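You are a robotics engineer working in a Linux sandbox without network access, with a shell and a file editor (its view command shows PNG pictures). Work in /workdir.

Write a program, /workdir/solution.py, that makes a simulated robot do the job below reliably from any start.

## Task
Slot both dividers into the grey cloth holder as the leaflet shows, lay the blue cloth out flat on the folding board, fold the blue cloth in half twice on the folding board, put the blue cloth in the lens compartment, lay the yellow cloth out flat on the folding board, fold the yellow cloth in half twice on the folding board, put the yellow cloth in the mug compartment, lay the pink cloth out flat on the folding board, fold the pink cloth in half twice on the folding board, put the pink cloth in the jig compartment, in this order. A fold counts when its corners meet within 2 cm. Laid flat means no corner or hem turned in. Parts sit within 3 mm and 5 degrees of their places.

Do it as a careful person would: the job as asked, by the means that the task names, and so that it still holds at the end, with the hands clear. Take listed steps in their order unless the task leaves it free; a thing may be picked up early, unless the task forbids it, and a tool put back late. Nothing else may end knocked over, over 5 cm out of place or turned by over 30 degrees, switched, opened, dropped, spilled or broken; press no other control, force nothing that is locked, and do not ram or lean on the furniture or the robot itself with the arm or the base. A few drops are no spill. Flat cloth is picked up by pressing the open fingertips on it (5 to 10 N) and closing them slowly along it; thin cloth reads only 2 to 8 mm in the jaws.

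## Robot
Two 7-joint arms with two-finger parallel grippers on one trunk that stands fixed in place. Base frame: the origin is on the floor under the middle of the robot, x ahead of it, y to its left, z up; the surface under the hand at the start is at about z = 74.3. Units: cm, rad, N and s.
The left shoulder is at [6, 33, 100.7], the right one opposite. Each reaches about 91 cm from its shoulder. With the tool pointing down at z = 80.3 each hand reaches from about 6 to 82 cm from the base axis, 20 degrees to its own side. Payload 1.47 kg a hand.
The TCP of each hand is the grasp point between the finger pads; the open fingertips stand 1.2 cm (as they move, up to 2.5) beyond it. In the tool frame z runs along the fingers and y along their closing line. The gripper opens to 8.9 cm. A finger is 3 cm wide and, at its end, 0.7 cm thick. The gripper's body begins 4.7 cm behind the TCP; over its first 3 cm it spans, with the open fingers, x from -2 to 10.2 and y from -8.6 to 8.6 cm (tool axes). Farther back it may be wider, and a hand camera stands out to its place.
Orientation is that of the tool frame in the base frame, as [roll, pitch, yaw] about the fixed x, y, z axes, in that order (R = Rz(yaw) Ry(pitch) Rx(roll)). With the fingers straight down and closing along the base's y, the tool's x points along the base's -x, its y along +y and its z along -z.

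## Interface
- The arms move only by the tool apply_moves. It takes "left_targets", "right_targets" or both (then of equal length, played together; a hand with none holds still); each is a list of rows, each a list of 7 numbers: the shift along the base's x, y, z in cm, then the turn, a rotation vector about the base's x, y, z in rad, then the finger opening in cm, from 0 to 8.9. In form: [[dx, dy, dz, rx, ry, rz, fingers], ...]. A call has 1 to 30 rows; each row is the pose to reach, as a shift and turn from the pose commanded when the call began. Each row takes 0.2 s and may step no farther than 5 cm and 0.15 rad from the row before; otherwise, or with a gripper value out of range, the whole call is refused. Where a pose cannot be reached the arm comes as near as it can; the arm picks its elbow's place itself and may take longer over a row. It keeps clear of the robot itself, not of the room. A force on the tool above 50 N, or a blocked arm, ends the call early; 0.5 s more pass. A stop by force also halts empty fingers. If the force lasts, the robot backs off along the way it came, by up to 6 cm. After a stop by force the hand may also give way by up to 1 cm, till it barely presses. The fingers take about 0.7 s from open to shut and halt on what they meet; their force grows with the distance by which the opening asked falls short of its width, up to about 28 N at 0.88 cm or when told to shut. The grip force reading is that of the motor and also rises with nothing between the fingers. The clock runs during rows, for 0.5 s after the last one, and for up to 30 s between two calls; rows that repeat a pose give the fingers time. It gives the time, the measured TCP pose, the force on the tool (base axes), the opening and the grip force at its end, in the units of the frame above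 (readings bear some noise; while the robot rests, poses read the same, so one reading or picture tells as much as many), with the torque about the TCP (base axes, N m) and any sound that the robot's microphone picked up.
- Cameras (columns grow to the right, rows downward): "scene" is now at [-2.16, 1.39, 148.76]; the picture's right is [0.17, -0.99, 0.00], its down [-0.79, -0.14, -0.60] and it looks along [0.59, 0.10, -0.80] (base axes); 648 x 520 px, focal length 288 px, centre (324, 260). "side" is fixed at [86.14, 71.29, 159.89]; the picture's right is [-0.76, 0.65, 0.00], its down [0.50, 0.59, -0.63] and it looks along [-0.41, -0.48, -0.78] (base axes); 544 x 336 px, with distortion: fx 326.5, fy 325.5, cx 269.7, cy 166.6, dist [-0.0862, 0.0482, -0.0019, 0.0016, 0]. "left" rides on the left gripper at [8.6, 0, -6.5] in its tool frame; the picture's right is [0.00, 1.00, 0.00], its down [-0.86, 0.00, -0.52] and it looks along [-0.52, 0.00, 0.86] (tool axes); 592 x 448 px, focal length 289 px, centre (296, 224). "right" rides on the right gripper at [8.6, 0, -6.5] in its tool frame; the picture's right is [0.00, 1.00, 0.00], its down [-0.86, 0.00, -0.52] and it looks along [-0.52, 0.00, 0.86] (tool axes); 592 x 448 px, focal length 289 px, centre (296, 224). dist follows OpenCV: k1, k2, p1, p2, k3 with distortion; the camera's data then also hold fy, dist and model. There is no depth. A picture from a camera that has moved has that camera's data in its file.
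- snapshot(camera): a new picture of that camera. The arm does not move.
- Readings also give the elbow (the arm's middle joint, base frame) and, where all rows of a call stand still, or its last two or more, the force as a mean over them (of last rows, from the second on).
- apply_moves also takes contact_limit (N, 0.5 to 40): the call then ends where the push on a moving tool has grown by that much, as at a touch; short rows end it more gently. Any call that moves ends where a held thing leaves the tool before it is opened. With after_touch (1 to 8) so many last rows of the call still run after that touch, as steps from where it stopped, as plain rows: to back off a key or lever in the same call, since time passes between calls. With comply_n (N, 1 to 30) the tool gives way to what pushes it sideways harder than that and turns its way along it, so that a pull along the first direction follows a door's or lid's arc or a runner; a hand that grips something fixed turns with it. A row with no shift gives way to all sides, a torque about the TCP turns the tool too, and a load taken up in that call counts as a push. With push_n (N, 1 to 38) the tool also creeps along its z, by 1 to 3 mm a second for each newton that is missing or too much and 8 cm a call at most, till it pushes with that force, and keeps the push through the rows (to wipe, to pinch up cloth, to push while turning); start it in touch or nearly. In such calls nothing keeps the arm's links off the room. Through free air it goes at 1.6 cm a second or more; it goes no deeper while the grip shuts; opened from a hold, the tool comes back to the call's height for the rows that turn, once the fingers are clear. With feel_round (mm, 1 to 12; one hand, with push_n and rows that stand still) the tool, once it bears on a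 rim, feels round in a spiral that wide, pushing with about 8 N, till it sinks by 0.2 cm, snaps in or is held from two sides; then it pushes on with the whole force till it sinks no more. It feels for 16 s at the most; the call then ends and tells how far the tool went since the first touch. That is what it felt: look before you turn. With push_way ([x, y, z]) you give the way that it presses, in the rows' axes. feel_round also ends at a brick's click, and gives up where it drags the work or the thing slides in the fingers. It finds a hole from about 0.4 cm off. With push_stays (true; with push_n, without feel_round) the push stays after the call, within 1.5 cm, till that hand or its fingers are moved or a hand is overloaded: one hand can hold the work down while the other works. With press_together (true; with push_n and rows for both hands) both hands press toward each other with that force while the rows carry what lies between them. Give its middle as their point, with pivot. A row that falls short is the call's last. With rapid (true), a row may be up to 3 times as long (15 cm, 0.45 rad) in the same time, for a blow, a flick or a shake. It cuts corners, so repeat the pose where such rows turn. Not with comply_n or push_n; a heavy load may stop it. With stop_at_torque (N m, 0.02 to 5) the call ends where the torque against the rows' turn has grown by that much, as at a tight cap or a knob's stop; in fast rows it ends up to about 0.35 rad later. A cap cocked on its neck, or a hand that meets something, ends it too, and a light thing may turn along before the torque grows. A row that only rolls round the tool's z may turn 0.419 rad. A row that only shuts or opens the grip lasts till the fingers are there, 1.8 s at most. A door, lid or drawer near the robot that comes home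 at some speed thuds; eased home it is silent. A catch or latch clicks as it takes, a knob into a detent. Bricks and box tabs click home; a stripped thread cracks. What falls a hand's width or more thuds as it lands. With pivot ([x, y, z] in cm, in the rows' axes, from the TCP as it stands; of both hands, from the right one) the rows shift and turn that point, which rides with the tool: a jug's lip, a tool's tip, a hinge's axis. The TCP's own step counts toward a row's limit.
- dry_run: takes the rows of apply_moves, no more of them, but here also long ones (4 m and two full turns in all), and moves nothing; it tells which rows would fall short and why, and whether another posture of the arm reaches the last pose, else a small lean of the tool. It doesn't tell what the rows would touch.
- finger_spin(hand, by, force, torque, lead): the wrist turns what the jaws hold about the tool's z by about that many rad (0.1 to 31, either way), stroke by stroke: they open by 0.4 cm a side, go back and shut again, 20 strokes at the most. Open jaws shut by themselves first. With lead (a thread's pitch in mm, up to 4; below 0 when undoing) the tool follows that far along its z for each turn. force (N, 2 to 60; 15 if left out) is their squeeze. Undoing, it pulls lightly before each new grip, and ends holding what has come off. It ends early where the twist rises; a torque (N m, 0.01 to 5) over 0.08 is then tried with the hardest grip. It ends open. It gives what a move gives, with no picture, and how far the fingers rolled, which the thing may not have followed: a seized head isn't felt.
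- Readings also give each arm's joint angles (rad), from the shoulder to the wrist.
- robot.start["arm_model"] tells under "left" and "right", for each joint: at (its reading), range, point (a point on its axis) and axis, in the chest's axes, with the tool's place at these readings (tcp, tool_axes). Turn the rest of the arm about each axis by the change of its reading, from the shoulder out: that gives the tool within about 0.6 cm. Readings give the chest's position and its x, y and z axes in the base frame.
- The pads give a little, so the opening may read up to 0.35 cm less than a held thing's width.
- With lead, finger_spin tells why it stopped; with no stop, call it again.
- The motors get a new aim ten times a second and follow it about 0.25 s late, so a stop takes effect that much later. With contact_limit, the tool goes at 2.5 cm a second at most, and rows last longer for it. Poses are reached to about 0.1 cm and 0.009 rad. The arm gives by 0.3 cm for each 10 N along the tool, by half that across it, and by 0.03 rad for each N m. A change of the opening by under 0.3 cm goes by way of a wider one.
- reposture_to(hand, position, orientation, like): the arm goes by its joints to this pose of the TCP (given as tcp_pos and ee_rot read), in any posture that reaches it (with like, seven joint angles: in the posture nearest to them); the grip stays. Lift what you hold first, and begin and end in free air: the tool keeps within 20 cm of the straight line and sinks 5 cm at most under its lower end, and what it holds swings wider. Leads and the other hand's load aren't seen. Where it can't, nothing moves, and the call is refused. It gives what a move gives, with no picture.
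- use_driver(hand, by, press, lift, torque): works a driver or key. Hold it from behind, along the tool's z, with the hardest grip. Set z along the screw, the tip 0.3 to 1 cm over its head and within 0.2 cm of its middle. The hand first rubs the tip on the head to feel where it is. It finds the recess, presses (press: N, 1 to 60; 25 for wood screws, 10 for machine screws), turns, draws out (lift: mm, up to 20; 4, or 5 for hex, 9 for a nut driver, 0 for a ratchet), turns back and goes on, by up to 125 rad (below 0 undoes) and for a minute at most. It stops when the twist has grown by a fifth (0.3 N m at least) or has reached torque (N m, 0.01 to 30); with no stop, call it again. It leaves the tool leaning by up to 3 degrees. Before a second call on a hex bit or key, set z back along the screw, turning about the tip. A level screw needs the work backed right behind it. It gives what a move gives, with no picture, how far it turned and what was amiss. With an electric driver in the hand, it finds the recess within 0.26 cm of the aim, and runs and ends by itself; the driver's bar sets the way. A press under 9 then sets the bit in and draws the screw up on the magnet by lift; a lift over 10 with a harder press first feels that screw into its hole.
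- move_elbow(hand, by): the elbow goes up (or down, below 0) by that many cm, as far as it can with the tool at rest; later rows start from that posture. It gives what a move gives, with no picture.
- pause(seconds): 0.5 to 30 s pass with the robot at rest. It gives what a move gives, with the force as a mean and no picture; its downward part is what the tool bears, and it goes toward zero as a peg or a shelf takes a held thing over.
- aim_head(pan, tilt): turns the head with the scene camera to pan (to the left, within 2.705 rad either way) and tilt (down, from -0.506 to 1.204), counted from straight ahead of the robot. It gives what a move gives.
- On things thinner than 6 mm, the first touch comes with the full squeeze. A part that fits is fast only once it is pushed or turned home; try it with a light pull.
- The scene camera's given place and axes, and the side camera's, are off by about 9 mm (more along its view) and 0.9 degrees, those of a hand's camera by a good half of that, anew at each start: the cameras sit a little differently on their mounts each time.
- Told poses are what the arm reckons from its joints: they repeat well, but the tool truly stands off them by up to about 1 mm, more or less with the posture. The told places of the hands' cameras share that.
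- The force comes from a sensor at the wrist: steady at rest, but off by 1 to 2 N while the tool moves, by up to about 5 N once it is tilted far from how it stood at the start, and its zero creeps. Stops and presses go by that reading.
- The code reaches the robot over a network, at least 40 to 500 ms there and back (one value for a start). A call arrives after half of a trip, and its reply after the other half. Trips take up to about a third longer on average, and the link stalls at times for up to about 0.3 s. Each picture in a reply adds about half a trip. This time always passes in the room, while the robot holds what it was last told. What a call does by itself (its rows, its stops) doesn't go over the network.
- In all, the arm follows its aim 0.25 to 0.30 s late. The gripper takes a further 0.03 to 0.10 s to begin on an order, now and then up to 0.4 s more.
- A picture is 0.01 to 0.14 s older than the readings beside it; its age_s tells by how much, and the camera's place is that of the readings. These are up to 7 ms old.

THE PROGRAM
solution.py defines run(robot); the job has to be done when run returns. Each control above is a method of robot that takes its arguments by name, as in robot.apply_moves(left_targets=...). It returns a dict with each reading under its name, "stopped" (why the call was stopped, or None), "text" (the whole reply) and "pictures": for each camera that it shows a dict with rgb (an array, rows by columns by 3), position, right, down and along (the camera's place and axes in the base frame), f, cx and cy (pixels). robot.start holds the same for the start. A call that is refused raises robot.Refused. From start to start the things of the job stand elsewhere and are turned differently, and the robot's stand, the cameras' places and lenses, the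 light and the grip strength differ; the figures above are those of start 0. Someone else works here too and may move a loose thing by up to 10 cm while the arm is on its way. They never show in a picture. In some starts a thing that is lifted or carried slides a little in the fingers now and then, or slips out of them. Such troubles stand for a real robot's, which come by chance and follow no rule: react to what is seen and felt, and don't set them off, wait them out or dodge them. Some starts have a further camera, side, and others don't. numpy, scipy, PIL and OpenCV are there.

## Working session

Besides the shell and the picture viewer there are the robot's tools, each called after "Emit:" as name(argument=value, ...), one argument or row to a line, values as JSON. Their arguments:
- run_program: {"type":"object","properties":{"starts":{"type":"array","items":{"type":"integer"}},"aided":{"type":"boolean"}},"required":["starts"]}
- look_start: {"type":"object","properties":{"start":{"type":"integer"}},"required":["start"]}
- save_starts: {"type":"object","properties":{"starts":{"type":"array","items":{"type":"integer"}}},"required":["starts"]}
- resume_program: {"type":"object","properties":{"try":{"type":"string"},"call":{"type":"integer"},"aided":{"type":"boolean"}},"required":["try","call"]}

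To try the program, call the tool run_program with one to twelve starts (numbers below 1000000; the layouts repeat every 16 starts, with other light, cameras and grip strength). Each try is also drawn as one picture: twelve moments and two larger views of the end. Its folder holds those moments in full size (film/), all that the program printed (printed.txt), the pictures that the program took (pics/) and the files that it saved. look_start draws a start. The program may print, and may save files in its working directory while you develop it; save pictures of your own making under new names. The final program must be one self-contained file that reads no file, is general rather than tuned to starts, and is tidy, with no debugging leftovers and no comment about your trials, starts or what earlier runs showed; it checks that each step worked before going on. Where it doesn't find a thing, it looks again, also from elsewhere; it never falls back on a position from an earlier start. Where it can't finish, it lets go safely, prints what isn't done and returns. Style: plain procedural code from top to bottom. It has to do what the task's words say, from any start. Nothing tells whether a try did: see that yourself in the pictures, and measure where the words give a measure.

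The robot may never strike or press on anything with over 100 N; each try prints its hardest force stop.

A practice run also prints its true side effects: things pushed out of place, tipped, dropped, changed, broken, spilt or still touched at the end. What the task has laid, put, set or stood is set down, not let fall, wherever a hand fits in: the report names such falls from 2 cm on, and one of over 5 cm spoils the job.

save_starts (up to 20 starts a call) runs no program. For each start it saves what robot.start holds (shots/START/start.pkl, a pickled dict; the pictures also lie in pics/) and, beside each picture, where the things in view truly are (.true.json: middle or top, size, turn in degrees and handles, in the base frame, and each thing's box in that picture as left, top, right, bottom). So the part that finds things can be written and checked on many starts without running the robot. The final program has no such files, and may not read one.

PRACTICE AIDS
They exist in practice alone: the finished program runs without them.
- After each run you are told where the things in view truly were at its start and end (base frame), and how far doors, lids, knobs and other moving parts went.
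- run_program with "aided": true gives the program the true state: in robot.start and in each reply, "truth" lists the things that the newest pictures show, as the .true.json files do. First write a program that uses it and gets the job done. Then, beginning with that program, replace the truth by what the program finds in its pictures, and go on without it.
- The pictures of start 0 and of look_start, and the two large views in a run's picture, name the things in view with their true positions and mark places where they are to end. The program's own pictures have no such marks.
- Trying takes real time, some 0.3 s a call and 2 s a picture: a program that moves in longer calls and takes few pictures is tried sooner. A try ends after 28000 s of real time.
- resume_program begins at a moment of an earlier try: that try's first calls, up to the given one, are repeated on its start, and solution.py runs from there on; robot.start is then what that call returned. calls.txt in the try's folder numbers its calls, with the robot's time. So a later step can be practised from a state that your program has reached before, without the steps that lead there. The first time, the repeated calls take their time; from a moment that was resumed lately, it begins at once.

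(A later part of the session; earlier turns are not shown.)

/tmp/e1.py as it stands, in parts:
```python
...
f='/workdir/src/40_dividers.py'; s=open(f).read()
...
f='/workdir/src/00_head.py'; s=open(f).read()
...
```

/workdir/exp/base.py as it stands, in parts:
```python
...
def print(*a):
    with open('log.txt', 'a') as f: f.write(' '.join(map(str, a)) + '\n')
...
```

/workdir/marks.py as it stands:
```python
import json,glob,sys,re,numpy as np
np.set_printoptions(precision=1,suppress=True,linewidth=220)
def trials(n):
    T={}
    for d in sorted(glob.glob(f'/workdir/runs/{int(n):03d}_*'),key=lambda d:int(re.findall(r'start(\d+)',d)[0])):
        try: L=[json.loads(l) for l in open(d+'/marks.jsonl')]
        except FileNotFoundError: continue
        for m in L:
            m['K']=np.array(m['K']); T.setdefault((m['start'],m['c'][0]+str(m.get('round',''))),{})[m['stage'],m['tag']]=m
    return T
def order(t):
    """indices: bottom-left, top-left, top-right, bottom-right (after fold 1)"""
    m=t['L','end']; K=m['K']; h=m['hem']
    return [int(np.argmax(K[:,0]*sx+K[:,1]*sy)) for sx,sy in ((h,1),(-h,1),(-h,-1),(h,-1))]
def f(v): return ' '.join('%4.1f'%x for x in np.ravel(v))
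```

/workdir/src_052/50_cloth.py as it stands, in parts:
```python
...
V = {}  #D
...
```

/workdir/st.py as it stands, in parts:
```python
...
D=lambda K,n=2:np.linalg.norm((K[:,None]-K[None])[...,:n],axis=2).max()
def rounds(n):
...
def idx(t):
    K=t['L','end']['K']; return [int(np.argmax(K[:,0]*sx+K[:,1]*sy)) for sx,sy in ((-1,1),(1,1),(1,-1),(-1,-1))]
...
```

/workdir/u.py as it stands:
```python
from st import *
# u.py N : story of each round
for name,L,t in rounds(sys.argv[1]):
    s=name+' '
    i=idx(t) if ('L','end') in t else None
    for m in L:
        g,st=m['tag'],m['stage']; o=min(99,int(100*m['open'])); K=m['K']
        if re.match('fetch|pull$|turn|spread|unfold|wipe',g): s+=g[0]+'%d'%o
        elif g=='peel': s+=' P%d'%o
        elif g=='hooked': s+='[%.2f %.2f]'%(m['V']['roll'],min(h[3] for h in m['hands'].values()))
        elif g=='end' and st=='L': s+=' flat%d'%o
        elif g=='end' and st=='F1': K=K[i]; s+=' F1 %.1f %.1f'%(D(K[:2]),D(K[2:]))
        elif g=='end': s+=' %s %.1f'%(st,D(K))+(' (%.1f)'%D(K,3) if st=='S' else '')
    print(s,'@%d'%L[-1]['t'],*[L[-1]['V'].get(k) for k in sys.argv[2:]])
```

View /workdir/view/a.png

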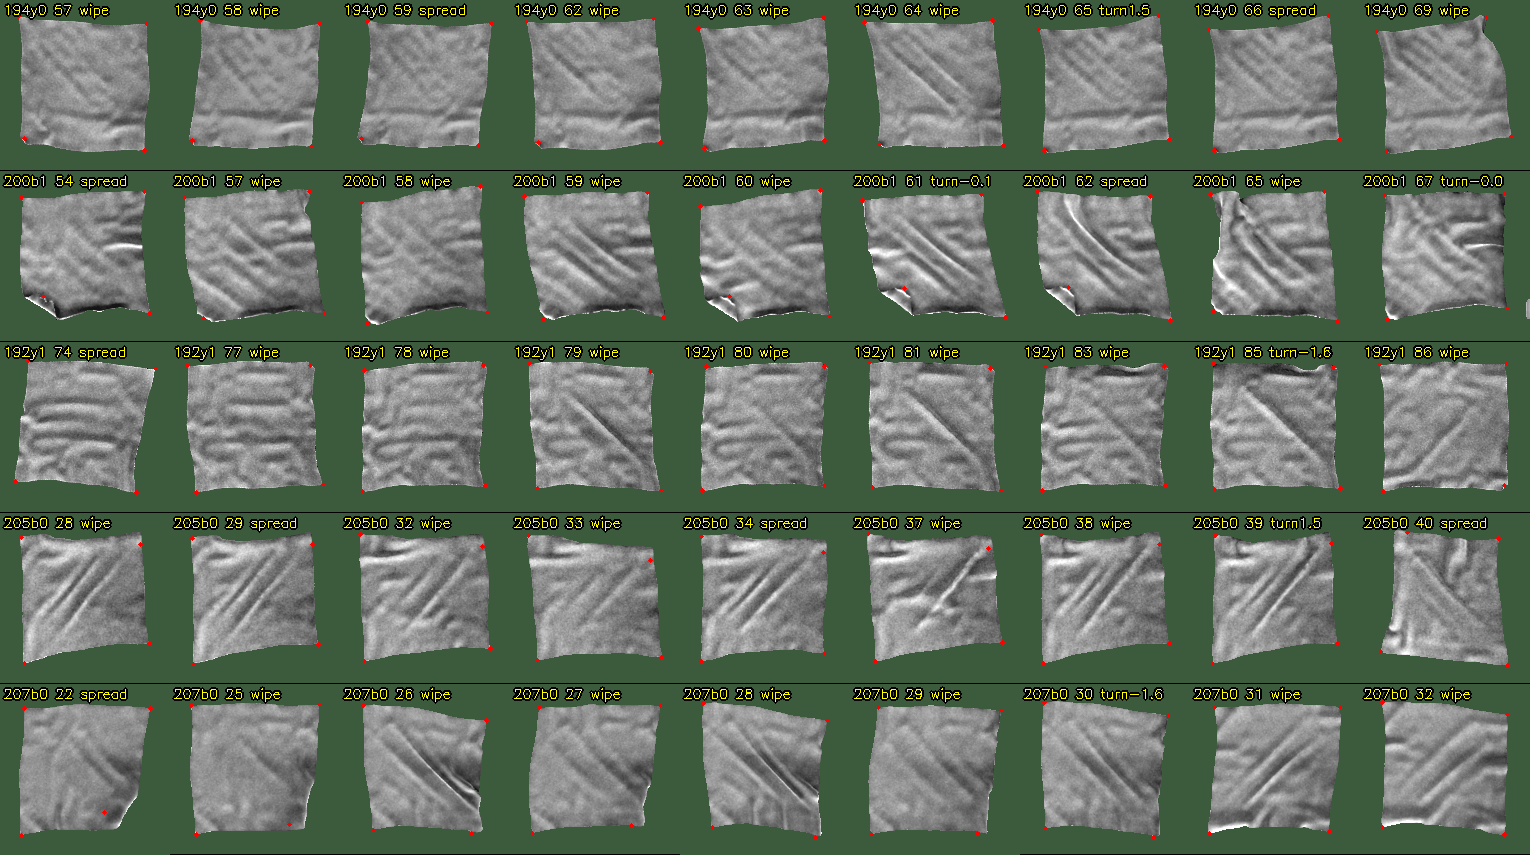

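```bash
cd /workdir && cat > d20.py <<'EOF'
from st import *
# F2 errors, mirrored so that +y points from the hems to the first fold; relative to the lowest corner
for n in sys.argv[1].split(','):
  for name,L,t in rounds(n):
    if ('F2','end') not in t or ('F2','held') not in t: continue
    i=idx(t); r=t['F2','ready']['K'][i]
    sg=1
    if r[0,0]<r[3,0]: i=i[::-1]; sg=-1
    M=np.array([1,sg,1]); K=lambda tag,s='F2':t[s,tag]['K'][i]*M; H=lambda tag:np.array(t['F2',tag]['hands']['left'][:3])*M
    r,p,h,o,e=K('ready'),K('pinched'),K('held'),K('out'),K('end'); V=t['F2','end']['V']
    g=[m['V']['gap'] for m in L if m['tag']=='gap']
    print(name,'%+d %.2f %.1f'%(sg,V.get('share',0),V.get('over',0)),'rdy K1',f((r[1]-r[0])[:2]),'K2-3',f((r[2]-r[3])[:2]),'|pin',f((p[3]-H('pinched'))[:2]),'|held',f((h[3]-H('held'))[:2]),'H-K0',f((H('held')-h[0])[:2]),'K3',f((h[3]-h[0])[:2]),'|end K1',f((e[1]-e[0])[:2]),'K2',f((e[2]-e[0])[:2]),'K3',f((e[3]-e[0])[:2]),'D %.1f'%D(e),g)
EOF
python3 d20.py 52; cat > d21.py <<'EOF'
from st import *
for n in sys.argv[1].split(','):
  for name,L,t in rounds(n):
    if ('F1','match') not in t: continue
    i=idx(t); s=name+' '+t['F1','match']['V']['neat'][0]
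    for m in L:
        if m['tag']=='match':
            K=m['K'][i]; s+=' || L %s R %s'%(f((K[1]-K[0])[:2]),f((K[2]-K[3])[:2]*[1,-1]))
            s+=' seen'+''.join(' %.1f'%np.max((np.array(x)-x[0])[:,1]*sg) if x else ' --' for x,sg in zip(m['V']['stacks'],(1,-1)))
    print(s)
EOF
python3 d21.py 52
```

```text
192b0 -1 0.58 -0.4 rdy K1 -0.5 -0.2 K2-3  0.5 -0.3 |pin -2.1 -4.3 |held  1.2 -4.5 H-K0 -3.8  4.5 K3 -2.6  0.0 |end K1 -0.2 -0.2 K2 -0.1  0.7 K3 -0.8  0.3 D 0.9 [0.82, 0.82, 0.81]
193b1 +1 0.58 -0.7 rdy K1  0.4  0.4 K2-3  1.2  0.6 |pin -1.2 -4.7 |held  2.3 -4.0 H-K0 -3.9  5.0 K3 -1.6  1.0 |end K1  0.0 -0.2 K2 -2.2  1.1 K3 -1.4 -0.1 D 2.6 [1.48, 1.48, 2.46]
194b0 -1 0.58 -0.7 rdy K1  0.0  0.4 K2-3  0.7  0.3 |pin -1.8 -4.8 |held  0.8 -5.1 H-K0 -2.8  5.1 K3 -2.0  0.0 |end K1 -0.7 -0.4 K2  0.3  0.4 K3 -0.5 -0.7 D 1.4 [1.52, 1.52, 1.37]
196b0 -1 0.58 -0.4 rdy K1 -0.5 -0.3 K2-3 -0.3  0.4 |pin -2.4 -5.0 |held  0.5 -5.2 H-K0 -2.8  5.4 K3 -2.3  0.2 |end K1 -0.6 -0.5 K2  0.6  0.2 K3 -0.4 -0.3 D 1.4 [1.1, 1.1, 1.32]
196y0 +1 0.64 -0.4 rdy K1  0.1 -0.3 K2-3 -0.1  0.6 |pin -2.0 -4.5 |held  1.4 -4.3 H-K0 -4.1  3.5 K3 -2.7 -0.8 |end K1  0.3 -0.3 K2 -0.1  0.5 K3 -0.8 -0.5 D 1.2 [0.82, 0.82, 1.49]
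196p0 +1 0.58 -0.7 rdy K1  0.5  0.1 K2-3  0.5  0.5 |pin -2.5 -5.1 |held  1.8 -5.1 H-K0 -5.1  3.8 K3 -3.3 -1.3 |end K1  0.0 -0.6 K2 -0.3  0.4 K3 -1.4 -1.0 D 1.8 [1.48, 1.48]
197b0 +1 0.64 -0.4 rdy K1 -0.6 -1.1 K2-3 -0.1 -0.3 |pin -2.4 -3.8 |held -0.2 -3.9 H-K0 -4.4  3.2 K3 -4.6 -0.7 |end K1 -1.0 -1.4 K2  0.0 -0.7 K3 -2.3 -1.1 D 2.5 [2.31, 2.31]
197b1 +1 0.58 -0.7 rdy K1 -0.3 -0.1 K2-3  0.8  0.7 |pin -1.7 -5.1 |held  1.4 -5.1 H-K0 -3.9  4.7 K3 -2.5 -0.4 |end K1 -0.3 -0.2 K2 -2.5  0.5 K3 -0.8 -0.6 D 2.5 [1.09, 1.09, 3.83]
198b0 +1 0.58 -0.7 rdy K1  0.0  0.0 K2-3  0.1  0.8 |pin -1.6 -5.2 |held  2.8 -4.5 H-K0 -5.0  4.0 K3 -2.2 -0.5 |end K1 -0.2 -0.3 K2 -0.4  0.9 K3 -1.2 -0.6 D 1.7 [0.82, 1.28, 1.27]
198y0 +1 0.64 -0.7 rdy K1 -0.3  1.2 K2-3  0.8 -0.6 |pin -2.2 -3.7 |held  0.1 -3.9 H-K0 -3.1  5.2 K3 -3.0  1.3 |end K1 -0.3  0.9 K2  0.0  1.8 K3 -0.1  1.5 D 1.8 [3.92, 3.92]
199b0 -1 0.64 -0.7 rdy K1  0.7  1.0 K2-3  0.9 -0.9 |pin -1.6 -3.3 |held  0.4 -3.4 H-K0 -2.7  4.4 K3 -2.3  1.0 |end K1  0.9  1.0 K2 -0.9 -0.3 K3 -0.6  0.9 D 2.2 [2.29, 2.29]
199b1 +1 0.58 -0.4 rdy K1 -0.6  0.4 K2-3 -0.2 -0.2 |pin -2.3 -4.8 |held  1.0 -4.7 H-K0 -4.5  4.2 K3 -3.5 -0.5 |end K1 -0.6  0.4 K2  0.1  0.0 K3 -1.2 -0.3 D 1.3 [1.23, 1.23, 1.35]
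200b0 -1 0.58 -0.4 rdy K1 -0.7 -0.8 K2-3 -0.6  0.0 |pin -1.8 -4.2 |held -2.3 -4.0 H-K0 -3.2  5.2 K3 -5.5  1.2 |end K1 -0.7 -0.9 K2  0.7  0.6 K3 -0.5  0.1 D 2.1 [2.03, 2.03]
204b0 +1 0.58 -0.4 rdy K1 -0.4 -0.5 K2-3  0.5  0.1 |pin -2.4 -4.7 |held  0.4 -5.0 H-K0 -2.6  5.0 K3 -2.2 -0.1 |end K1 -0.1 -0.4 K2 -2.0  0.0 K3 -0.3 -0.7 D 2.0 [0.0, 0.62, 0.15]
207b1 +1 0.58 -0.4 rdy K1 -0.1 -0.5 K2-3  0.3  0.2 |pin -2.3 -5.2 |held  1.4 -5.4 H-K0 -3.0  5.3 K3 -1.6 -0.1 |end K1 -0.1 -0.6 K2 -0.3  0.4 K3 -0.6  0.0 D 1.0 [0.66, 0.66, 0.33]
192b0 l || L  0.4 -1.5 R  0.2 -0.6 seen 1.5 0.6 || L  0.4 -0.8 R  0.1 -0.6 seen 0.7 0.6
193b0 r || L -0.5 -0.2 R  0.4 -0.6 seen 5.0 0.5 || L -1.0  0.2 R  0.4 -0.8 seen 4.8 0.7 || L -1.0  0.3 R  0.4 -0.9 seen 4.9 0.9
193b1 r || L -0.4  0.4 R -0.6 -1.1 seen 0.4 1.1
194b0 l || L -0.1 -0.8 R -0.4 -0.0 seen 0.7 -0.0
196b0 l || L -0.8 -1.1 R  0.4 -1.1 seen 1.6 1.0 || L -0.4  0.0 R  0.3 -0.9 seen 0.0 0.9 || L -0.4 -0.1 R  0.4 -0.6 seen 0.0 0.6
196y0 r || L  0.5 -0.8 R -0.6 -0.8 seen 0.9 0.1 || L  0.3  0.1 R -0.5 -0.7 seen 0.0 0.7
196p0 r || L  0.5 -0.9 R -0.5 -1.1 seen 2.3 1.1 || L  0.0  0.6 R -0.5 -0.9 seen 0.0 1.0
197b0 r || L  1.2 -0.6 R -0.2 -0.2 seen 0.6 -0.0 || L  1.0 -0.6 R -0.2 -0.1 seen 0.0 -0.0
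197b1 r || L  0.2 -0.5 R -0.6 -1.3 seen 0.1 1.3 || L  0.2 -0.4 R -0.7 -0.8 seen 0.1 0.8
198b0 r || L  0.2 -1.0 R -0.4 -1.5 seen 1.1 1.5 || L  0.0 -0.1 R -0.6 -1.2 seen 0.0 0.9
198y0 r || L -0.9 -0.7 R  0.8 -1.0 seen 0.7 1.0 || L -1.1 -0.2 R  0.7 -1.0 seen 0.1 0.9
199b0 l || L  0.8 -1.7 R -0.9  0.8 seen 1.5 -0.0 || L  1.0 -1.1 R -0.9  0.7 seen 0.0 -0.0
199b1 r || L -0.6 -0.5 R  0.5 -0.4 seen 0.3 0.3
199y0 r || L  0.5  0.4 R  0.3 -1.3 seen 0.0 1.1
200b0 l || L -0.2 -0.6 R  0.7 -1.2 seen 1.6 1.3 || L -0.2 -0.5 R  0.6 -0.5 seen 2.5 0.5 || L -0.1  0.1 R  0.7 -0.5 seen 0.0 0.5
204b0 r || L  0.6 -0.4 R -0.2 -0.5 seen 0.5 0.5
207b0 l || L -1.7 -1.0 R  0.1 -0.2 seen 0.7 0.1
207b1 r || L  0.7 -0.7 R -0.3 -0.6 seen 0.7 0.5 || L  0.5 -0.1 R -0.3 -0.6 seen 0.0 0.4
```

```bash
cd /workdir && cat fe.py; python3 fe.py 52 F2 share over
```

```text
from lc import *
from st import rounds,idx,D
# fe.py N,N stage keys : contrast view of the packet at the end of a stage
ims=[]
for n in sys.argv[1].split(','):
  for name,L,t in rounds(n):
    if (sys.argv[2],'end') not in t: continue
    m=t[sys.argv[2],'end']
    try: p=load(f"runs/{int(n):03d}_start{m['start']}/p{m['pic']:03d}.pkl")
    except Exception: continue
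    key=[m['V'].get(k) for k in sys.argv[3:]]
    ims.append((str(key),ctile(p,m['c'],8.5,'%s %.1f %s'%(name,D(m['K']),' '.join(map(str,key))),10)))
mont([i for _,i in sorted(ims,key=lambda a:a[0])],'view/a.png',9,1)
```

View /workdir/view/a.png

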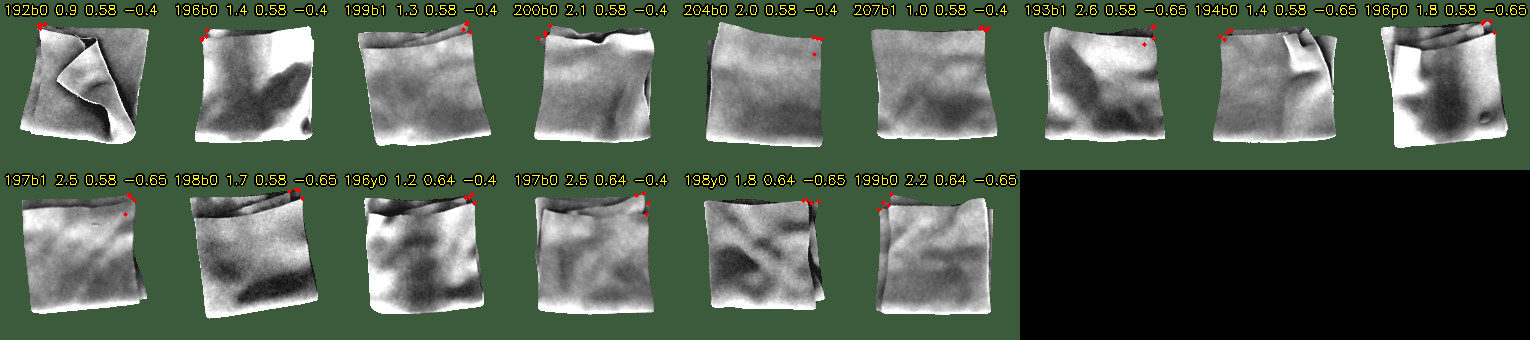

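```bash
cd /workdir && cat > d22.py <<'EOF'
from st import *
for n in sys.argv[1].split(','):
  for name,L,t in rounds(n):
    if ('F2','end') not in t or ('F2','held') not in t or ('L','end') not in t: continue
    i=idx(t); r=t['F2','ready']['K'][i]
    sg=1
    if r[0,0]<r[3,0]: i=i[::-1]; sg=-1
    M=np.array([1,sg,1]); K=lambda tag,s='F2':t[s,tag]['K'][i]*M; H=lambda tag:np.array(t['F2',tag]['hands']['left'][:3])*M
    e=K('end'); bad=(e[2]-e[3])[0]<-.7
    if not bad and n!='52': continue
    r=K('ready')-[-19,0,0]
    s='%s %s %+d rdy %s /%s'%('*' if bad else ' ',name,sg,f(r[3,::2]),f(r[2,::2]))
    for g in ('pinched','apex','held'):
        if ('F2',g) in t: k=K(g)-H(g); s+=' |%s %s /%s'%(g[0],f(k[3]),f(k[2]))
    for g in ('out','end'):
        k=K(g)-K(g)[0]; s+=' |%s %s /%s'%(g[0],f(k[3,::2]),f(k[2,::2]))
    print(s,t['F2','pinched']['hands']['left'][3],sum(m['tag']=='pinched' and m['stage']=='F2' for m in L))
EOF
python3 d22.py 52,51,48
```

```text
  192b0 -1 rdy -0.9 -1.1 /-0.4 -0.1 |p -2.1 -4.3  0.8 /-1.1 -4.0  2.3 |a  0.5 -4.6  2.2 / 3.0 -3.0  1.3 |h  1.2 -4.5  2.2 / 2.4 -3.7  1.7 |o -0.9  1.7 /-0.2  0.3 |e -0.8  1.5 /-0.1  0.3 0.31 1
* 193b1 +1 rdy -1.5  0.4 /-0.3  0.2 |p -1.2 -4.7  1.4 /-0.4 -3.8 -0.0 |a  2.0 -4.3  1.0 / 0.4 -3.9 -0.0 |h  2.3 -4.0  0.2 / 0.4 -3.8  0.1 |o -1.5  1.0 /-1.9  2.1 |e -1.4  0.3 /-2.2  1.1 0.33 1
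  194b0 -1 rdy -1.4 -0.3 /-0.7  0.0 |p -1.8 -4.8  0.5 /-0.4 -4.3 -0.4 |a  0.1 -5.2  1.5 /-0.5 -4.4  0.1 |h  0.8 -5.1  1.3 /-0.1 -4.5  0.0 |o -0.8  1.4 /-0.4  0.7 |e -0.5  0.3 / 0.3 -0.4 0.32 1
  196b0 -1 rdy -1.1 -1.0 /-1.4 -0.2 |p -2.4 -5.0  0.4 /-2.4 -4.9  1.5 |a -0.4 -5.3  2.1 / 2.1 -4.9  2.0 |h  0.5 -5.2  2.1 / 2.1 -4.9  1.9 |o -0.4  0.7 / 0.6  0.1 |e -0.4  0.7 / 0.6  0.3 0.28 1
  196y0 +1 rdy -1.8 -1.6 /-1.9 -0.9 |p -2.0 -4.5  1.4 /-1.7 -3.9  2.4 |a  0.6 -4.5  2.4 / 1.3 -3.7  2.7 |h  1.4 -4.3  2.2 / 1.8 -3.6  2.7 |o -0.8  0.5 /-0.1  0.4 |e -0.8  0.5 /-0.1  0.4 0.28 2
  196p0 +1 rdy -1.5 -0.8 /-1.0 -0.3 |p -2.5 -5.1  1.0 /-1.5 -4.8  2.4 |a  0.5 -5.2  2.6 / 2.0 -4.5  2.5 |h  1.8 -5.1  2.4 / 2.7 -4.2  2.4 |o -1.4  0.9 /-0.4  0.6 |e -1.4  0.7 /-0.3  0.5 0.25 2
  197b0 +1 rdy -1.8 -0.1 /-1.9  0.1 |p -2.4 -3.8  0.9 /-2.8 -4.5  1.9 |a -0.6 -4.0  2.3 / 0.2 -4.6  3.3 |h -0.2 -3.9  2.4 / 0.8 -4.6  3.1 |o -2.4  1.4 /-0.4  1.6 |e -2.3  0.7 / 0.0  1.0 0.28 2
* 197b1 +1 rdy -1.4 -0.2 /-0.6  0.3 |p -1.7 -5.1  1.2 /-0.2 -4.1  0.2 |a  0.8 -5.2  2.0 / 0.6 -4.1  0.0 |h  1.4 -5.1  2.0 / 0.8 -4.1  0.1 |o -1.0  1.0 /-2.5  1.3 |e -0.8  0.3 /-2.5  0.8 0.32 1
  198b0 +1 rdy -1.3 -1.4 /-1.2 -0.3 |p -1.6 -5.2  1.6 /-1.4 -4.3  2.5 |a  2.8 -4.5  2.0 / 2.7 -3.6  2.4 |h  2.8 -4.5  2.1 / 3.0 -3.4  2.4 |o -1.1  0.9 /-0.5  0.5 |e -1.2  0.8 /-0.4  0.5 0.28 2
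  198y0 +1 rdy -1.4 -1.0 /-0.6 -0.4 |p -2.2 -3.7  0.7 /-0.1 -4.9  2.2 |a -0.7 -3.9  2.3 / 2.5 -4.5  0.6 |h  0.1 -3.9  2.3 / 3.0 -3.2 -0.1 |o -0.9  3.7 /-0.6  1.1 |e -0.1  1.1 / 0.0  0.3 0.28 1
  199b0 -1 rdy -1.2 -1.1 /-0.3 -0.3 |p -1.6 -3.3  1.0 /-0.6 -4.7 -0.1 |a  0.1 -3.3  2.0 / 0.1 -4.8  0.1 |h  0.4 -3.4  2.0 / 1.5 -4.5  0.1 |o -0.6  1.4 /-0.9  0.8 |e -0.6  1.3 /-0.9  0.7 0.29 1
  199b1 +1 rdy -1.4 -0.8 /-1.6 -0.7 |p -2.3 -4.8  0.9 /-1.4 -5.3  2.7 |a -0.1 -4.7  2.5 / 2.5 -4.7  2.6 |h  1.0 -4.7  2.4 / 3.2 -4.4  2.4 |o -1.2  1.2 / 0.2  0.4 |e -1.2  1.2 / 0.1  0.6 0.29 2
  200b0 -1 rdy -1.3 -1.7 /-1.9 -1.3 |p -1.8 -4.2 -1.5 /-3.0 -3.6  1.8 |a -2.5 -3.8  0.7 /-0.7 -3.4  3.3 |h -2.3 -4.0  0.8 /-0.3 -3.4  3.4 |o -1.2  1.8 / 0.4  0.8 |e -0.5  0.5 / 0.7  0.1 0.4 6
* 204b0 +1 rdy -1.3 -0.6 /-0.8  0.0 |p -2.4 -4.7  1.1 /-0.2 -4.7 -0.5 |a  0.5 -5.2  2.0 /-0.5 -4.8 -0.3 |h  0.4 -5.0  2.3 /-0.8 -4.6  0.2 |o -0.3  1.9 /-2.0  1.3 |e -0.3  0.7 /-2.0  0.6 0.3 1
  207b1 +1 rdy -1.3 -1.0 /-1.0 -0.2 |p -2.3 -5.2  0.7 /-1.1 -5.2  1.8 |a  0.0 -5.4  2.2 / 2.5 -4.6  1.2 |h  1.4 -5.4  1.7 / 2.0 -5.1  1.2 |o -0.6  1.9 /-0.3  1.4 |e -0.6  1.5 /-0.3  0.9 0.29 1
* 177p0 +1 rdy -2.2 -1.4 /-0.8 -0.2 |p -3.4 -4.9  0.7 /-1.1 -3.7 -0.6 |a -2.9 -4.8  2.3 /-1.9 -3.5 -0.4 |h -1.8 -3.6  3.9 /-0.8 -3.1  1.5 |o -0.6  3.6 /-1.9  2.8 |e  0.3  0.5 /-1.9  1.1 0.32 1
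* 182b0 +1 rdy -1.9 -1.7 /-0.6  0.1 |p -3.3 -5.2  0.5 /-1.1 -5.7 -0.1 |a -1.5 -5.7  2.1 / 0.1 -5.9  0.5 |h  0.4 -5.8  2.3 / 1.5 -5.5  0.4 |o  0.2  1.4 /-0.6  0.4 |e  0.1  1.2 /-0.6  0.3 0.28 1
* 191b0 +1 rdy -2.1 -1.2 /-1.5 -0.5 |p -2.7 -5.6  0.7 /-1.6 -5.6 -0.2 |a -2.9 -4.8  2.2 /-2.4 -4.9  0.3 |h  1.2 -5.8  1.7 /-0.6 -5.7  0.2 |o  0.2  0.5 /-3.0  1.6 |e  0.7  0.0 /-3.7  1.0 0.29 1
```

```bash
cd /workdir && cat > d23.py <<'EOF'
from st import *
R=[]
for n in sys.argv[1].split(','):
  for name,L,t in rounds(n):
    if ('F2','end') not in t or ('F2','held') not in t or ('L','end') not in t: continue
    i=idx(t); r=t['F2','ready']['K'][i]
    sg=1
    if r[0,0]<r[3,0]: i=i[::-1]; sg=-1
    M=np.array([1,sg,1]); K=lambda tag,s='F2':t[s,tag]['K'][i]*M; H=lambda tag:np.array(t['F2',tag]['hands']['left'][:3])*M
    e=K('end'); r=K('ready')-[-19,0,0]; k1=K('end','F1'); k=K('pinched')-H('pinched')
    R.append(((k1[2]-k1[3])[1],'%s %s%+d F1 %s rdy %s /%s |p %s /%s |K2-3 %s K3-0 %s K1-0 %s D %.1f o%.2f n%d'%(n,name,sg,f((k1[2]-k1[3])[1::-1]),f(r[3,::2]),f(r[2,::2]),f(k[3,::2]),f(k[2,::2]),f((e[2]-e[3])[:2]),f((e[3]-e[0])[:2]),f((e[1]-e[0])[:2]),D(e),t['F2','pinched']['hands']['left'][3],sum(m['tag']=='pinched' and m['stage']=='F2' for m in L))))
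for _,s in sorted(R): print(s)
EOF
python3 d23.py 52,51,48
```

```text
48 130y0+1 F1 -1.2 -0.8 rdy -0.8  1.1 /-1.8 -0.4 |p -2.1  1.2 /-2.2 -0.3 |K2-3  3.1  0.6 K3-0  0.2  1.3 K1-0 -1.6 -0.1 D 5.3 o0.35 n1
48 131b0+1 F1 -1.2 -1.3 rdy -1.3 -0.6 /-2.4 -1.5 |p -2.4  0.8 /-1.4  3.5 |K2-3  2.3  1.6 K3-0 -0.8  0.1 K1-0 -1.5  0.0 D 3.4 o0.27 n2
48 130b0+1 F1 -0.8 -0.7 rdy -1.0  0.0 /-1.7 -0.4 |p -1.7 -0.5 /-2.1  1.2 |K2-3  2.1  0.8 K3-0 -1.5  0.7 K1-0 -1.0  0.3 D 2.2 o0.26 n1
52 200b0-1 F1 -0.1 -0.1 rdy -1.3 -1.7 /-1.9 -1.3 |p -1.8 -1.5 /-3.0  1.8 |K2-3  1.2  0.5 K3-0 -0.5  0.1 K1-0 -0.7 -0.9 D 2.1 o0.40 n6
48 132p1+1 F1  0.1  0.3 rdy -1.4 -0.7 /-1.2 -0.2 |p -2.2  0.7 /-2.0  0.8 |K2-3  0.3 -0.3 K3-0 -0.9 -1.1 K1-0  0.0 -0.6 D 1.5 o0.27 n1
48 137b0+1 F1  0.1  0.5 rdy -1.6 -1.6 /-1.9 -0.8 |p -2.8  0.9 /-2.8  2.5 |K2-3  1.7 -0.1 K3-0 -0.6  0.0 K1-0 -0.6  0.2 D 1.7 o0.29 n1
52 196b0-1 F1  0.1 -0.4 rdy -1.1 -1.0 /-1.4 -0.2 |p -2.4  0.4 /-2.4  1.5 |K2-3  1.0  0.5 K3-0 -0.4 -0.3 K1-0 -0.6 -0.5 D 1.4 o0.28 n1
52 197b0+1 F1  0.1 -0.2 rdy -1.8 -0.1 /-1.9  0.1 |p -2.4  0.9 /-2.8  1.9 |K2-3  2.3  0.4 K3-0 -2.3 -1.1 K1-0 -1.0 -1.4 D 2.5 o0.28 n2
48 133b0+1 F1  0.2  0.8 rdy -1.6 -2.5 /-1.8 -2.4 |p -3.4  0.1 /-2.6  1.8 |K2-3  1.1 -0.4 K3-0 -1.6 -0.2 K1-0 -0.3  0.3 D 1.6 o0.24 n2
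48 137p0+1 F1  0.3 -0.3 rdy -1.8 -1.2 /-1.8 -0.5 |p -2.6  1.1 /-2.1  1.9 |K2-3  0.5  0.4 K3-0  0.2 -0.4 K1-0 -0.1 -0.1 D 0.8 o0.29 n1
48 142p1+1 F1  0.4  0.4 rdy -1.2 -0.6 /-0.8 -0.3 |p -1.9  1.1 /-1.7  1.0 |K2-3  0.5 -0.3 K3-0 -0.2 -0.8 K1-0  0.0 -1.3 D 1.3 o0.28 n1
52 199b1+1 F1  0.4  0.5 rdy -1.4 -0.8 /-1.6 -0.7 |p -2.3  0.9 /-1.4  2.7 |K2-3  1.3  0.3 K3-0 -1.2 -0.3 K1-0 -0.6  0.4 D 1.3 o0.29 n2
48 130p0+1 F1  0.5  0.2 rdy -1.7 -2.0 /-1.8 -1.1 |p -1.9 -0.3 /-2.8  1.8 |K2-3  0.6 -0.4 K3-0  0.0  0.0 K1-0  0.2 -0.6 D 0.7 o0.32 n1
48 131p0+1 F1  0.5 -0.2 rdy -1.7 -1.5 /-1.8 -0.4 |p -3.3  0.8 /-2.4  2.2 |K2-3  0.8  0.5 K3-0 -0.2 -0.9 K1-0  0.0 -0.4 D 0.9 o0.24 n2
51 190p1+1 F1  0.5  0.2 rdy -1.3 -0.7 /-0.9 -0.1 |p -2.0  1.1 /-1.6  1.1 |K2-3  0.3 -0.6 K3-0 -0.3 -0.4 K1-0  0.2 -0.6 D 1.0 o0.29 n1
52 204b0+1 F1  0.5 -0.2 rdy -1.3 -0.6 /-0.8  0.0 |p -2.4  1.1 /-0.2 -0.5 |K2-3 -1.7  0.7 K3-0 -0.3 -0.7 K1-0 -0.1 -0.4 D 2.0 o0.30 n1
48 132y0+1 F1  0.6 -0.6 rdy -1.9 -1.2 /-1.4 -0.6 |p -2.6  1.3 /-2.2  1.5 |K2-3  0.4  0.7 K3-0  0.7 -0.2 K1-0  0.1  0.1 D 1.2 o0.27 n1
51 183y0+1 F1  0.6 -1.0 rdy -1.9 -0.5 /-1.2  0.1 |p -2.6  0.9 /-0.6  1.1 |K2-3  1.6  2.6 K3-0 -1.0 -0.7 K1-0 -0.2 -0.7 D 3.1 o0.32 n1
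51 183y1+1 F1  0.6  1.8 rdy -1.9  0.2 /-0.6 -0.3 |p -1.2  1.5 /-1.2  2.7 |K2-3  1.6 -0.4 K3-0 -0.9  0.5 K1-0 -0.2  0.3 D 1.6 o0.32 n1
52 207b1+1 F1  0.6 -0.3 rdy -1.3 -1.0 /-1.0 -0.2 |p -2.3  0.7 /-1.1  1.8 |K2-3  0.3  0.4 K3-0 -0.6  0.0 K1-0 -0.1 -0.6 D 1.0 o0.29 n1
48 136p0+1 F1  0.7 -0.1 rdy -1.7 -0.9 /-1.1 -0.2 |p -2.2  1.2 /-1.8  1.2 |K2-3  0.3  0.3 K3-0  0.6  0.2 K1-0 -0.2  0.7 D 1.1 o0.29 n1
51 190y1+1 F1  0.7  1.0 rdy -1.5 -2.2 /-2.0 -1.1 |p -2.9  1.5 /-2.0  2.5 |K2-3  0.9 -0.9 K3-0 -0.9  0.9 K1-0 -0.3  0.0 D 1.3 o0.24 n2
52 196y0+1 F1  0.7 -0.5 rdy -1.8 -1.6 /-1.9 -0.9 |p -2.0  1.4 /-1.7  2.4 |K2-3  0.7  1.0 K3-0 -0.8 -0.5 K1-0  0.3 -0.3 D 1.2 o0.28 n2
48 135p0+1 F1  0.7 -0.3 rdy -1.9 -1.4 /-1.5 -0.4 |p -3.0  1.1 /-2.0  1.5 |K2-3  0.2  0.5 K3-0  1.1 -0.2 K1-0  0.4  0.2 D 1.3 o0.28 n1
48 136b0+1 F1  0.7  0.2 rdy -2.1 -1.4 /-1.7 -0.5 |p -3.7  0.5 /-2.7  2.2 |K2-3  0.5  0.3 K3-0 -0.4 -0.1 K1-0  0.4 -0.1 D 0.8 o0.29 n3
52 194b0-1 F1  0.8 -0.1 rdy -1.4 -0.3 /-0.7  0.0 |p -1.8  0.5 /-0.4 -0.4 |K2-3  0.8  1.1 K3-0 -0.5 -0.7 K1-0 -0.7 -0.4 D 1.4 o0.32 n1
52 197b1+1 F1  0.8 -0.7 rdy -1.4 -0.2 /-0.6  0.3 |p -1.7  1.2 /-0.2  0.2 |K2-3 -1.7  1.1 K3-0 -0.8 -0.6 K1-0 -0.3 -0.2 D 2.5 o0.32 n1
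48 137y0+1 F1  0.8  0.4 rdy -1.8 -1.9 /-1.8 -0.6 |p -3.4  0.4 /-2.5  1.9 |K2-3  0.8  0.5 K3-0 -0.3  0.2 K1-0  0.4  0.2 D 0.9 o0.29 n1
51 177y0+1 F1  0.8  0.4 rdy -1.6 -0.5 /-0.7 -0.3 |p -1.9  1.1 /-1.5  0.5 |K2-3 -0.3 -0.3 K3-0 -0.4  0.2 K1-0  0.0  0.0 D 0.7 o0.27 n1
51 181b0+1 F1  0.8  0.3 rdy -1.2  0.3 /-0.4  0.0 |p -1.9  0.5 /-0.2  2.6 |K2-3  2.4  1.1 K3-0 -0.9  0.4 K1-0 -0.7  0.4 D 2.6 o0.29 n1
51 191b0+1 F1  0.8 -0.1 rdy -2.1 -1.2 /-1.5 -0.5 |p -2.7  0.7 /-1.6 -0.2 |K2-3 -4.4  1.2 K3-0  0.7 -0.2 K1-0 -0.1 -0.3 D 4.6 o0.29 n1
52 192b0-1 F1  0.8  0.4 rdy -0.9 -1.1 /-0.4 -0.1 |p -2.1  0.8 /-1.1  2.3 |K2-3  0.7  0.4 K3-0 -0.8  0.3 K1-0 -0.2 -0.2 D 0.9 o0.31 n1
51 179b1+1 F1  0.9  0.0 rdy -1.3 -1.1 /-1.4  0.1 |p -2.2  1.3 /-0.9  2.4 |K2-3  0.4  0.0 K3-0 -0.6  0.6 K1-0 -0.8  0.0 D 0.8 o0.27 n4
52 196p0+1 F1  0.9 -0.5 rdy -1.5 -0.8 /-1.0 -0.3 |p -2.5  1.0 /-1.5  2.4 |K2-3  1.1  1.4 K3-0 -1.4 -1.0 K1-0  0.0 -0.6 D 1.8 o0.25 n2
48 132b0+1 F1  1.0  1.0 rdy -1.8 -2.1 /-1.4 -0.6 |p -3.2  1.0 /-2.4  1.6 |K2-3  0.2 -0.8 K3-0 -0.4  0.3 K1-0  0.4  0.6 D 1.3 o0.27 n1
48 136y0+1 F1  1.0 -0.1 rdy -2.2 -1.4 /-1.5 -0.5 |p -2.9  0.9 /-2.0  0.5 |K2-3  0.1  0.3 K3-0  0.3 -0.3 K1-0  0.4 -0.2 D 0.4 o0.29 n1
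51 180b0+1 F1  1.0  0.5 rdy -1.5 -1.1 /-1.0 -0.3 |p -2.7  0.1 /-2.1  0.4 |K2-3  0.1 -0.7 K3-0 -0.8 -0.2 K1-0 -0.4 -0.4 D 1.1 o0.29 n1
51 190b0+1 F1  1.0 -0.3 rdy -1.8 -1.3 /-1.2 -0.3 |p -3.0  0.7 /-1.0  2.1 |K2-3  0.3  0.7 K3-0  0.5  0.1 K1-0  0.6  0.7 D 1.1 o0.24 n3
52 198y0+1 F1  1.0  0.7 rdy -1.4 -1.0 /-0.6 -0.4 |p -2.2  0.7 /-0.1  2.2 |K2-3  0.1  0.3 K3-0 -0.1  1.5 K1-0 -0.3  0.9 D 1.8 o0.28 n1
51 177b0+1 F1  1.1  1.0 rdy -1.8 -1.6 /-1.0 -0.4 |p -3.0  0.0 /-2.0  1.7 |K2-3  0.8 -0.6 K3-0 -0.7  0.2 K1-0  0.1  0.3 D 1.0 o0.27 n1
52 193b1+1 F1  1.1 -0.6 rdy -1.5  0.4 /-0.3  0.2 |p -1.2  1.4 /-0.4 -0.0 |K2-3 -0.8  1.2 K3-0 -1.4 -0.1 K1-0  0.0 -0.2 D 2.6 o0.33 n1
52 199b0-1 F1  1.1  1.0 rdy -1.2 -1.1 /-0.3 -0.3 |p -1.6  1.0 /-0.6 -0.1 |K2-3 -0.3 -1.2 K3-0 -0.6  0.9 K1-0  0.9  1.0 D 2.2 o0.29 n1
52 198b0+1 F1  1.2 -0.6 rdy -1.3 -1.4 /-1.2 -0.3 |p -1.6  1.6 /-1.4  2.5 |K2-3  0.8  1.5 K3-0 -1.2 -0.6 K1-0 -0.2 -0.3 D 1.7 o0.28 n2
48 128p0+1 F1  1.3  0.9 rdy -1.7 -1.5 /-0.8 -0.1 |p -2.9  0.1 /-1.8  1.0 |K2-3  0.0 -0.8 K3-0 -0.2  0.3 K1-0  0.7  0.3 D 1.2 o0.28 n1
51 178b0+1 F1  1.3  0.1 rdy -2.1 -1.5 /-1.2 -0.3 |p -3.0  0.9 /-1.9  0.8 |K2-3 -0.2  0.0 K3-0 -0.2  0.1 K1-0  0.4  0.0 D 0.8 o0.28 n1
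51 186b0+1 F1  1.3  0.8 rdy -1.4 -1.9 /-1.8 -1.1 |p -2.9  0.6 /-2.3  1.7 |K2-3  0.9 -0.4 K3-0 -1.5  0.3 K1-0 -0.3 -0.2 D 1.5 o0.23 n3
48 142y0+1 F1  1.3  0.4 rdy -2.1 -0.7 /-0.9 -0.3 |p -1.8  1.8 /-1.0  1.7 |K2-3  0.0  0.0 K3-0  0.7  0.3 K1-0  0.6 -0.1 D 0.8 o0.28 n2
48 135b0+1 F1  1.4  0.7 rdy -2.1 -2.1 /-1.4 -0.3 |p -2.5  1.6 /-1.1  1.8 |K2-3 -0.2 -0.4 K3-0  1.1  0.5 K1-0  0.9  0.1 D 1.2 o0.28 n1
51 183b0+1 F1  1.4 -0.1 rdy -1.9 -1.8 /-1.1 -0.2 |p -3.4  0.5 /-1.3  1.6 |K2-3  0.0  0.3 K3-0  0.6  0.0 K1-0  0.7  0.7 D 1.0 o0.24 n2
51 178y0+1 F1  1.5  0.3 rdy -1.3 -0.4 / 0.2 -0.1 |p -2.0 -0.2 /-0.0 -0.9 |K2-3  0.8  0.7 K3-0 -1.2 -0.5 K1-0  0.5 -0.4 D 1.7 o0.28 n1
51 177p0+1 F1  1.6 -0.2 rdy -2.2 -1.4 /-0.8 -0.2 |p -3.4  0.7 /-1.1 -0.6 |K2-3 -2.2  1.5 K3-0  0.3  0.2 K1-0  0.3  0.0 D 2.8 o0.32 n1
51 182b0+1 F1  1.9  0.0 rdy -1.9 -1.7 /-0.6  0.1 |p -3.3  0.5 /-1.1 -0.1 |K2-3 -0.7  0.3 K3-0  0.1 -0.1 K1-0  1.2  1.2 D 2.1 o0.28 n1
51 189b0+1 F1  1.9  0.4 rdy -1.9 -1.9 /-0.6 -0.1 |p -2.8  0.3 /-0.8 -0.8 |K2-3 -0.5  0.1 K3-0 -0.5  0.7 K1-0  1.5  1.3 D 2.5 o0.30 n1
```

```bash
cd /workdir && cat > d24.py <<'EOF'
from st import *
R=[];X=[];Y=[]
for n in sys.argv[1].split(','):
  for name,L,t in rounds(n):
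    if ('F2','end') not in t or ('F2','held') not in t or ('L','end') not in t: continue
    i=idx(t); r=t['F2','ready']['K'][i]
    sg=1
    if r[0,0]<r[3,0]: i=i[::-1]; sg=-1
    M=np.array([1,sg,1]); K=lambda tag,s='F2':t[s,tag]['K'][i]*M; H=lambda tag:np.array(t['F2',tag]['hands']['left'][:3])*M
    e=K('end'); r=K('ready'); a,b,c,d=np.array(t['F2','ready']['V']['fig'])*M[:2]
    lo=np.array(t['F2','apex']['V']['lowest'])*M[:2]-K('apex')[0,:2] if ('F2','apex') in t else [0,0]
    ang=np.arctan2(*(c-b)[::-1]); p=K('pinched')[3]-H('pinched')
    X.append([1,-19-b[0],b[0]-a[0],np.linalg.norm(c-b)-26,ang*10*(n=='52'),ang*10]); Y.append((e[3]-H('held'))[:2]-[0,p[1]])
    if n=='52': print(n,name,'%+d'%sg,'a %.1f b %.1f len %.1f ang %5.2f'%(-19-a[0],-19-b[0],np.linalg.norm(c-b),ang),'c-K0',f(c-r[0,:2]),'slid',f((K('held')-r)[0,:2]),'lo-K0',f(lo),'H-K0',f((H('held')-e[0])[:2]),'flap',f(Y[-1]),'pin %.1f'%np.hypot(p[0],p[2]),'K3-0',f((e[3]-e[0])[:2]))
X=np.array(X);Y=np.array(Y); w=np.linalg.lstsq(X,Y,rcond=None)[0]; print(np.round(w.T,2).tolist(),Y.std(0).round(2).tolist(),(Y-X@w).std(0).round(2).tolist(),X.mean(0).round(2).tolist())
EOF
python3 d24.py 52,51,48
```

```text
52 192b0 -1 a 2.1 b 1.2 len 25.4 ang  0.11 c-K0 -0.4 -0.1 slid  0.0  0.0 lo-K0 -0.3  0.4 H-K0 -3.8  4.4 flap  3.0  0.2 pin 2.2 K3-0 -0.8  0.3
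52 193b1 +1 a 2.4 b 1.5 len 26.5 ang  0.06 c-K0  0.8 -0.0 slid  0.0 -0.2 lo-K0 -0.2 -0.0 H-K0 -3.9  5.2 flap  2.5 -0.6 pin 1.9 K3-0 -1.4 -0.1
52 194b0 -1 a 2.3 b 1.3 len 25.7 ang  0.01 c-K0  0.1  0.1 slid -0.7 -0.1 lo-K0 -0.1  0.3 H-K0 -2.8  5.1 flap  2.3 -0.9 pin 1.8 K3-0 -0.5 -0.7
52 196b0 -1 a 2.2 b 1.6 len 25.5 ang  0.01 c-K0 -0.3  0.1 slid -0.4 -0.1 lo-K0 -0.1  0.4 H-K0 -2.8  5.4 flap  2.4 -0.7 pin 2.4 K3-0 -0.4 -0.3
52 196y0 +1 a 2.9 b 2.3 len 25.7 ang  0.09 c-K0 -0.0 -0.2 slid  0.1  0.0 lo-K0  0.1 -0.2 H-K0 -4.1  3.6 flap  3.3  0.3 pin 2.4 K3-0 -0.8 -0.5
52 196p0 +1 a 2.4 b 1.7 len 26.5 ang  0.15 c-K0  0.6 -0.0 slid -0.1  0.0 lo-K0  0.0 -0.4 H-K0 -5.2  3.8 flap  3.8  0.3 pin 2.7 K3-0 -1.4 -1.0
52 197b0 +1 a 2.8 b 1.9 len 25.4 ang  0.01 c-K0 -0.3 -1.1 slid  0.0  0.0 lo-K0 -1.1 -1.3 H-K0 -4.4  3.3 flap  2.1 -0.6 pin 2.6 K3-0 -2.3 -1.1
52 197b1 +1 a 2.6 b 1.4 len 25.4 ang  0.11 c-K0 -0.2  0.0 slid -0.1 -0.1 lo-K0 -0.2  0.0 H-K0 -3.8  4.8 flap  3.0 -0.3 pin 2.1 K3-0 -0.8 -0.6
52 198b0 +1 a 2.8 b 1.9 len 25.9 ang  0.16 c-K0 -0.2  0.1 slid  0.0  0.0 lo-K0 -0.2 -0.1 H-K0 -5.0  4.1 flap  3.8  0.5 pin 2.3 K3-0 -1.2 -0.6
52 198y0 +1 a 2.7 b 1.4 len 25.1 ang -0.00 c-K0 -0.4  0.6 slid  0.2  0.1 lo-K0 -0.4 -0.0 H-K0 -3.0  5.2 flap  2.9 -0.0 pin 2.3 K3-0 -0.1  1.5
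52 199b0 -1 a 2.5 b 1.4 len 26.8 ang  0.03 c-K0  0.9  0.2 slid  0.0  0.0 lo-K0  0.7  1.2 H-K0 -2.7  4.3 flap  2.1 -0.1 pin 1.9 K3-0 -0.6  0.9
52 199b1 +1 a 2.6 b 1.7 len 25.8 ang  0.14 c-K0 -0.2  0.2 slid  0.0  0.0 lo-K0  0.0  0.1 H-K0 -4.6  4.2 flap  3.4  0.3 pin 2.5 K3-0 -1.2 -0.3
52 200b0 -1 a 3.1 b 2.2 len 25.6 ang -0.00 c-K0 -0.0  0.0 slid  0.0  0.0 lo-K0 -0.0  0.0 H-K0 -3.1  5.2 flap  2.6 -0.9 pin 2.3 K3-0 -0.5  0.1
52 204b0 +1 a 2.2 b 1.1 len 25.9 ang -0.03 c-K0  0.0 -0.3 slid -0.8  0.0 lo-K0 -0.6 -0.7 H-K0 -2.7  5.0 flap  2.4 -1.0 pin 2.6 K3-0 -0.3 -0.7
52 207b1 +1 a 2.6 b 1.6 len 25.4 ang  0.04 c-K0 -0.1  0.2 slid  0.0  0.0 lo-K0 -0.2 -0.3 H-K0 -3.1  5.3 flap  2.5 -0.1 pin 2.4 K3-0 -0.6  0.0
[[2.37, 0.26, -0.43, -0.14, -0.7, 1.38], [-0.33, -0.13, -0.04, 0.05, -0.26, 0.89]] [0.61, 0.4] [0.41, 0.28] [1.0, 1.9, 0.2, -0.07, 0.17, 0.2]
```

```bash
cd /workdir && for n in 42 48 50 51; do python3 u.py $n | grep -E '^ ?[0-9]+y0' | sed 's/ F1.*@/ @/' | cut -c1-110; done; for n in 48 50 51; do python3 u.py $n | grep -E '^ ?[0-9]+[bp]0' | sed 's/ F1.*@.*//' | cut -c1-80 | tr '\n' ';'; echo; done
```

```text
 10y0 f31t76s84t80s81s88t87s88t97s98 flat99 @1138
 15y0 f34s70s68t72s76s67t71s74s86 flat97 @1005
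128y0 f32s64t64s65t91s92s96t98 @1091
130y0 f32s70t99 flat98 @751
131y0 f33f41s60t77s77t74s79s98 @1087
132y0 f31f34s74 flat99 @888
133y0 f30s53t51t64s64s50t54t56 @1040
135y0 f33s56s72t69s71s97t99 @983
136y0 f31s64s84 flat99 @1026
137y0 f32s64 flat99 @834
142y0 f33t56s55 flat98 @1016
177y0 f34s66t70s71t95 flat98 @1241
178y0 f32f35 P57[0.02 0.44]s30s35t35s38 P45[0.10 0.80]s28t40s42t76t89t86p88t98s96 flat97 @1594
179y0 f33f46s55s76t96s94 flat99 @1648
180y0 f31t57s60s55t55s57t70s73s89t84s85s87t87s86t84s84s88t89s90s96 @1634
183y0 f34s61s70 flat97 @1112
186y0 f33s59t66s67s92t94s94 flat97 @1081
190y0 f32s73 flat98 @744
191y0 f33f40s59s65t63s67t80s81s83t82s83 flat98 @1298
128b0 f47s63s57s51s57s59 @634;128p0 f53 flat99;130b0 f44s76 flat99;130p0 f99t89s88 flat99;131b0 f50t94s96s99t99 flat99;131p0 f54t91s91 flat99;132b0 f50s95 flat99;132p0 f99t90s89 flat99 @1113;133b0 f44s78 flat99;133p0 f33t75s82t57s59t77s75 flat98 @1561;135b0 f44t92s91 flat99;135p0 f49t93t86t89p87t99s99 flat99;136b0 f47t96 flat98;136p0 f50t88s91 flat99;137b0 f47s84 flat99;137p0 f52t89s88 flat99;142b0 f46t78s79s98t95s94 flat99 @616;142p0 f99t92s93 flat99 @1229;
160b0 f47s57t65s69 flat98;161b0 f53t87s96 flat99;162b0 f44s72 flat99;164b0 f50s85 flat99;165b0 f44s79 flat99;166b0 f50t76s82 flat99;167b0 f44t90s91 flat98;169b0 f47s83 flat99;170b0 f52s68 flat99;173b0 f52s75t73s72t97s97t46s48t94s95t97 flat98;174b0 f46t81s83 flat99;175b0 f49t93s94 flat99;
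176b0 f47t54s56s43t50s50t75s78t69s68t96s98 flat98;177b0 f53s85 flat99;177p0 f99t95s93 flat99;178b0 f44t77s81 flat99;179b0 f50s87 flat99;180b0 f50s94 flat99;181b0 f44s77 flat99;182b0 f50t76s91 flat99;183b0 f44t88s89 flat99;186b0 f52s93 flat99;189b0 f52t76s88 flat99;190b0 f46t76s76 flat99;190p0 f99t92s93 flat99 @1270;191b0 f49t91s91 flat99;
```

```bash
cd /workdir && python3 lc.py 52:192y:0:9,52:204y:0:9,52:194y:0:3,52:196y:0:3,52:198y:0:3,51:178y:0:3,51:183y:0:3,51:191y:0:3 9 5.0
```

```text
36
```

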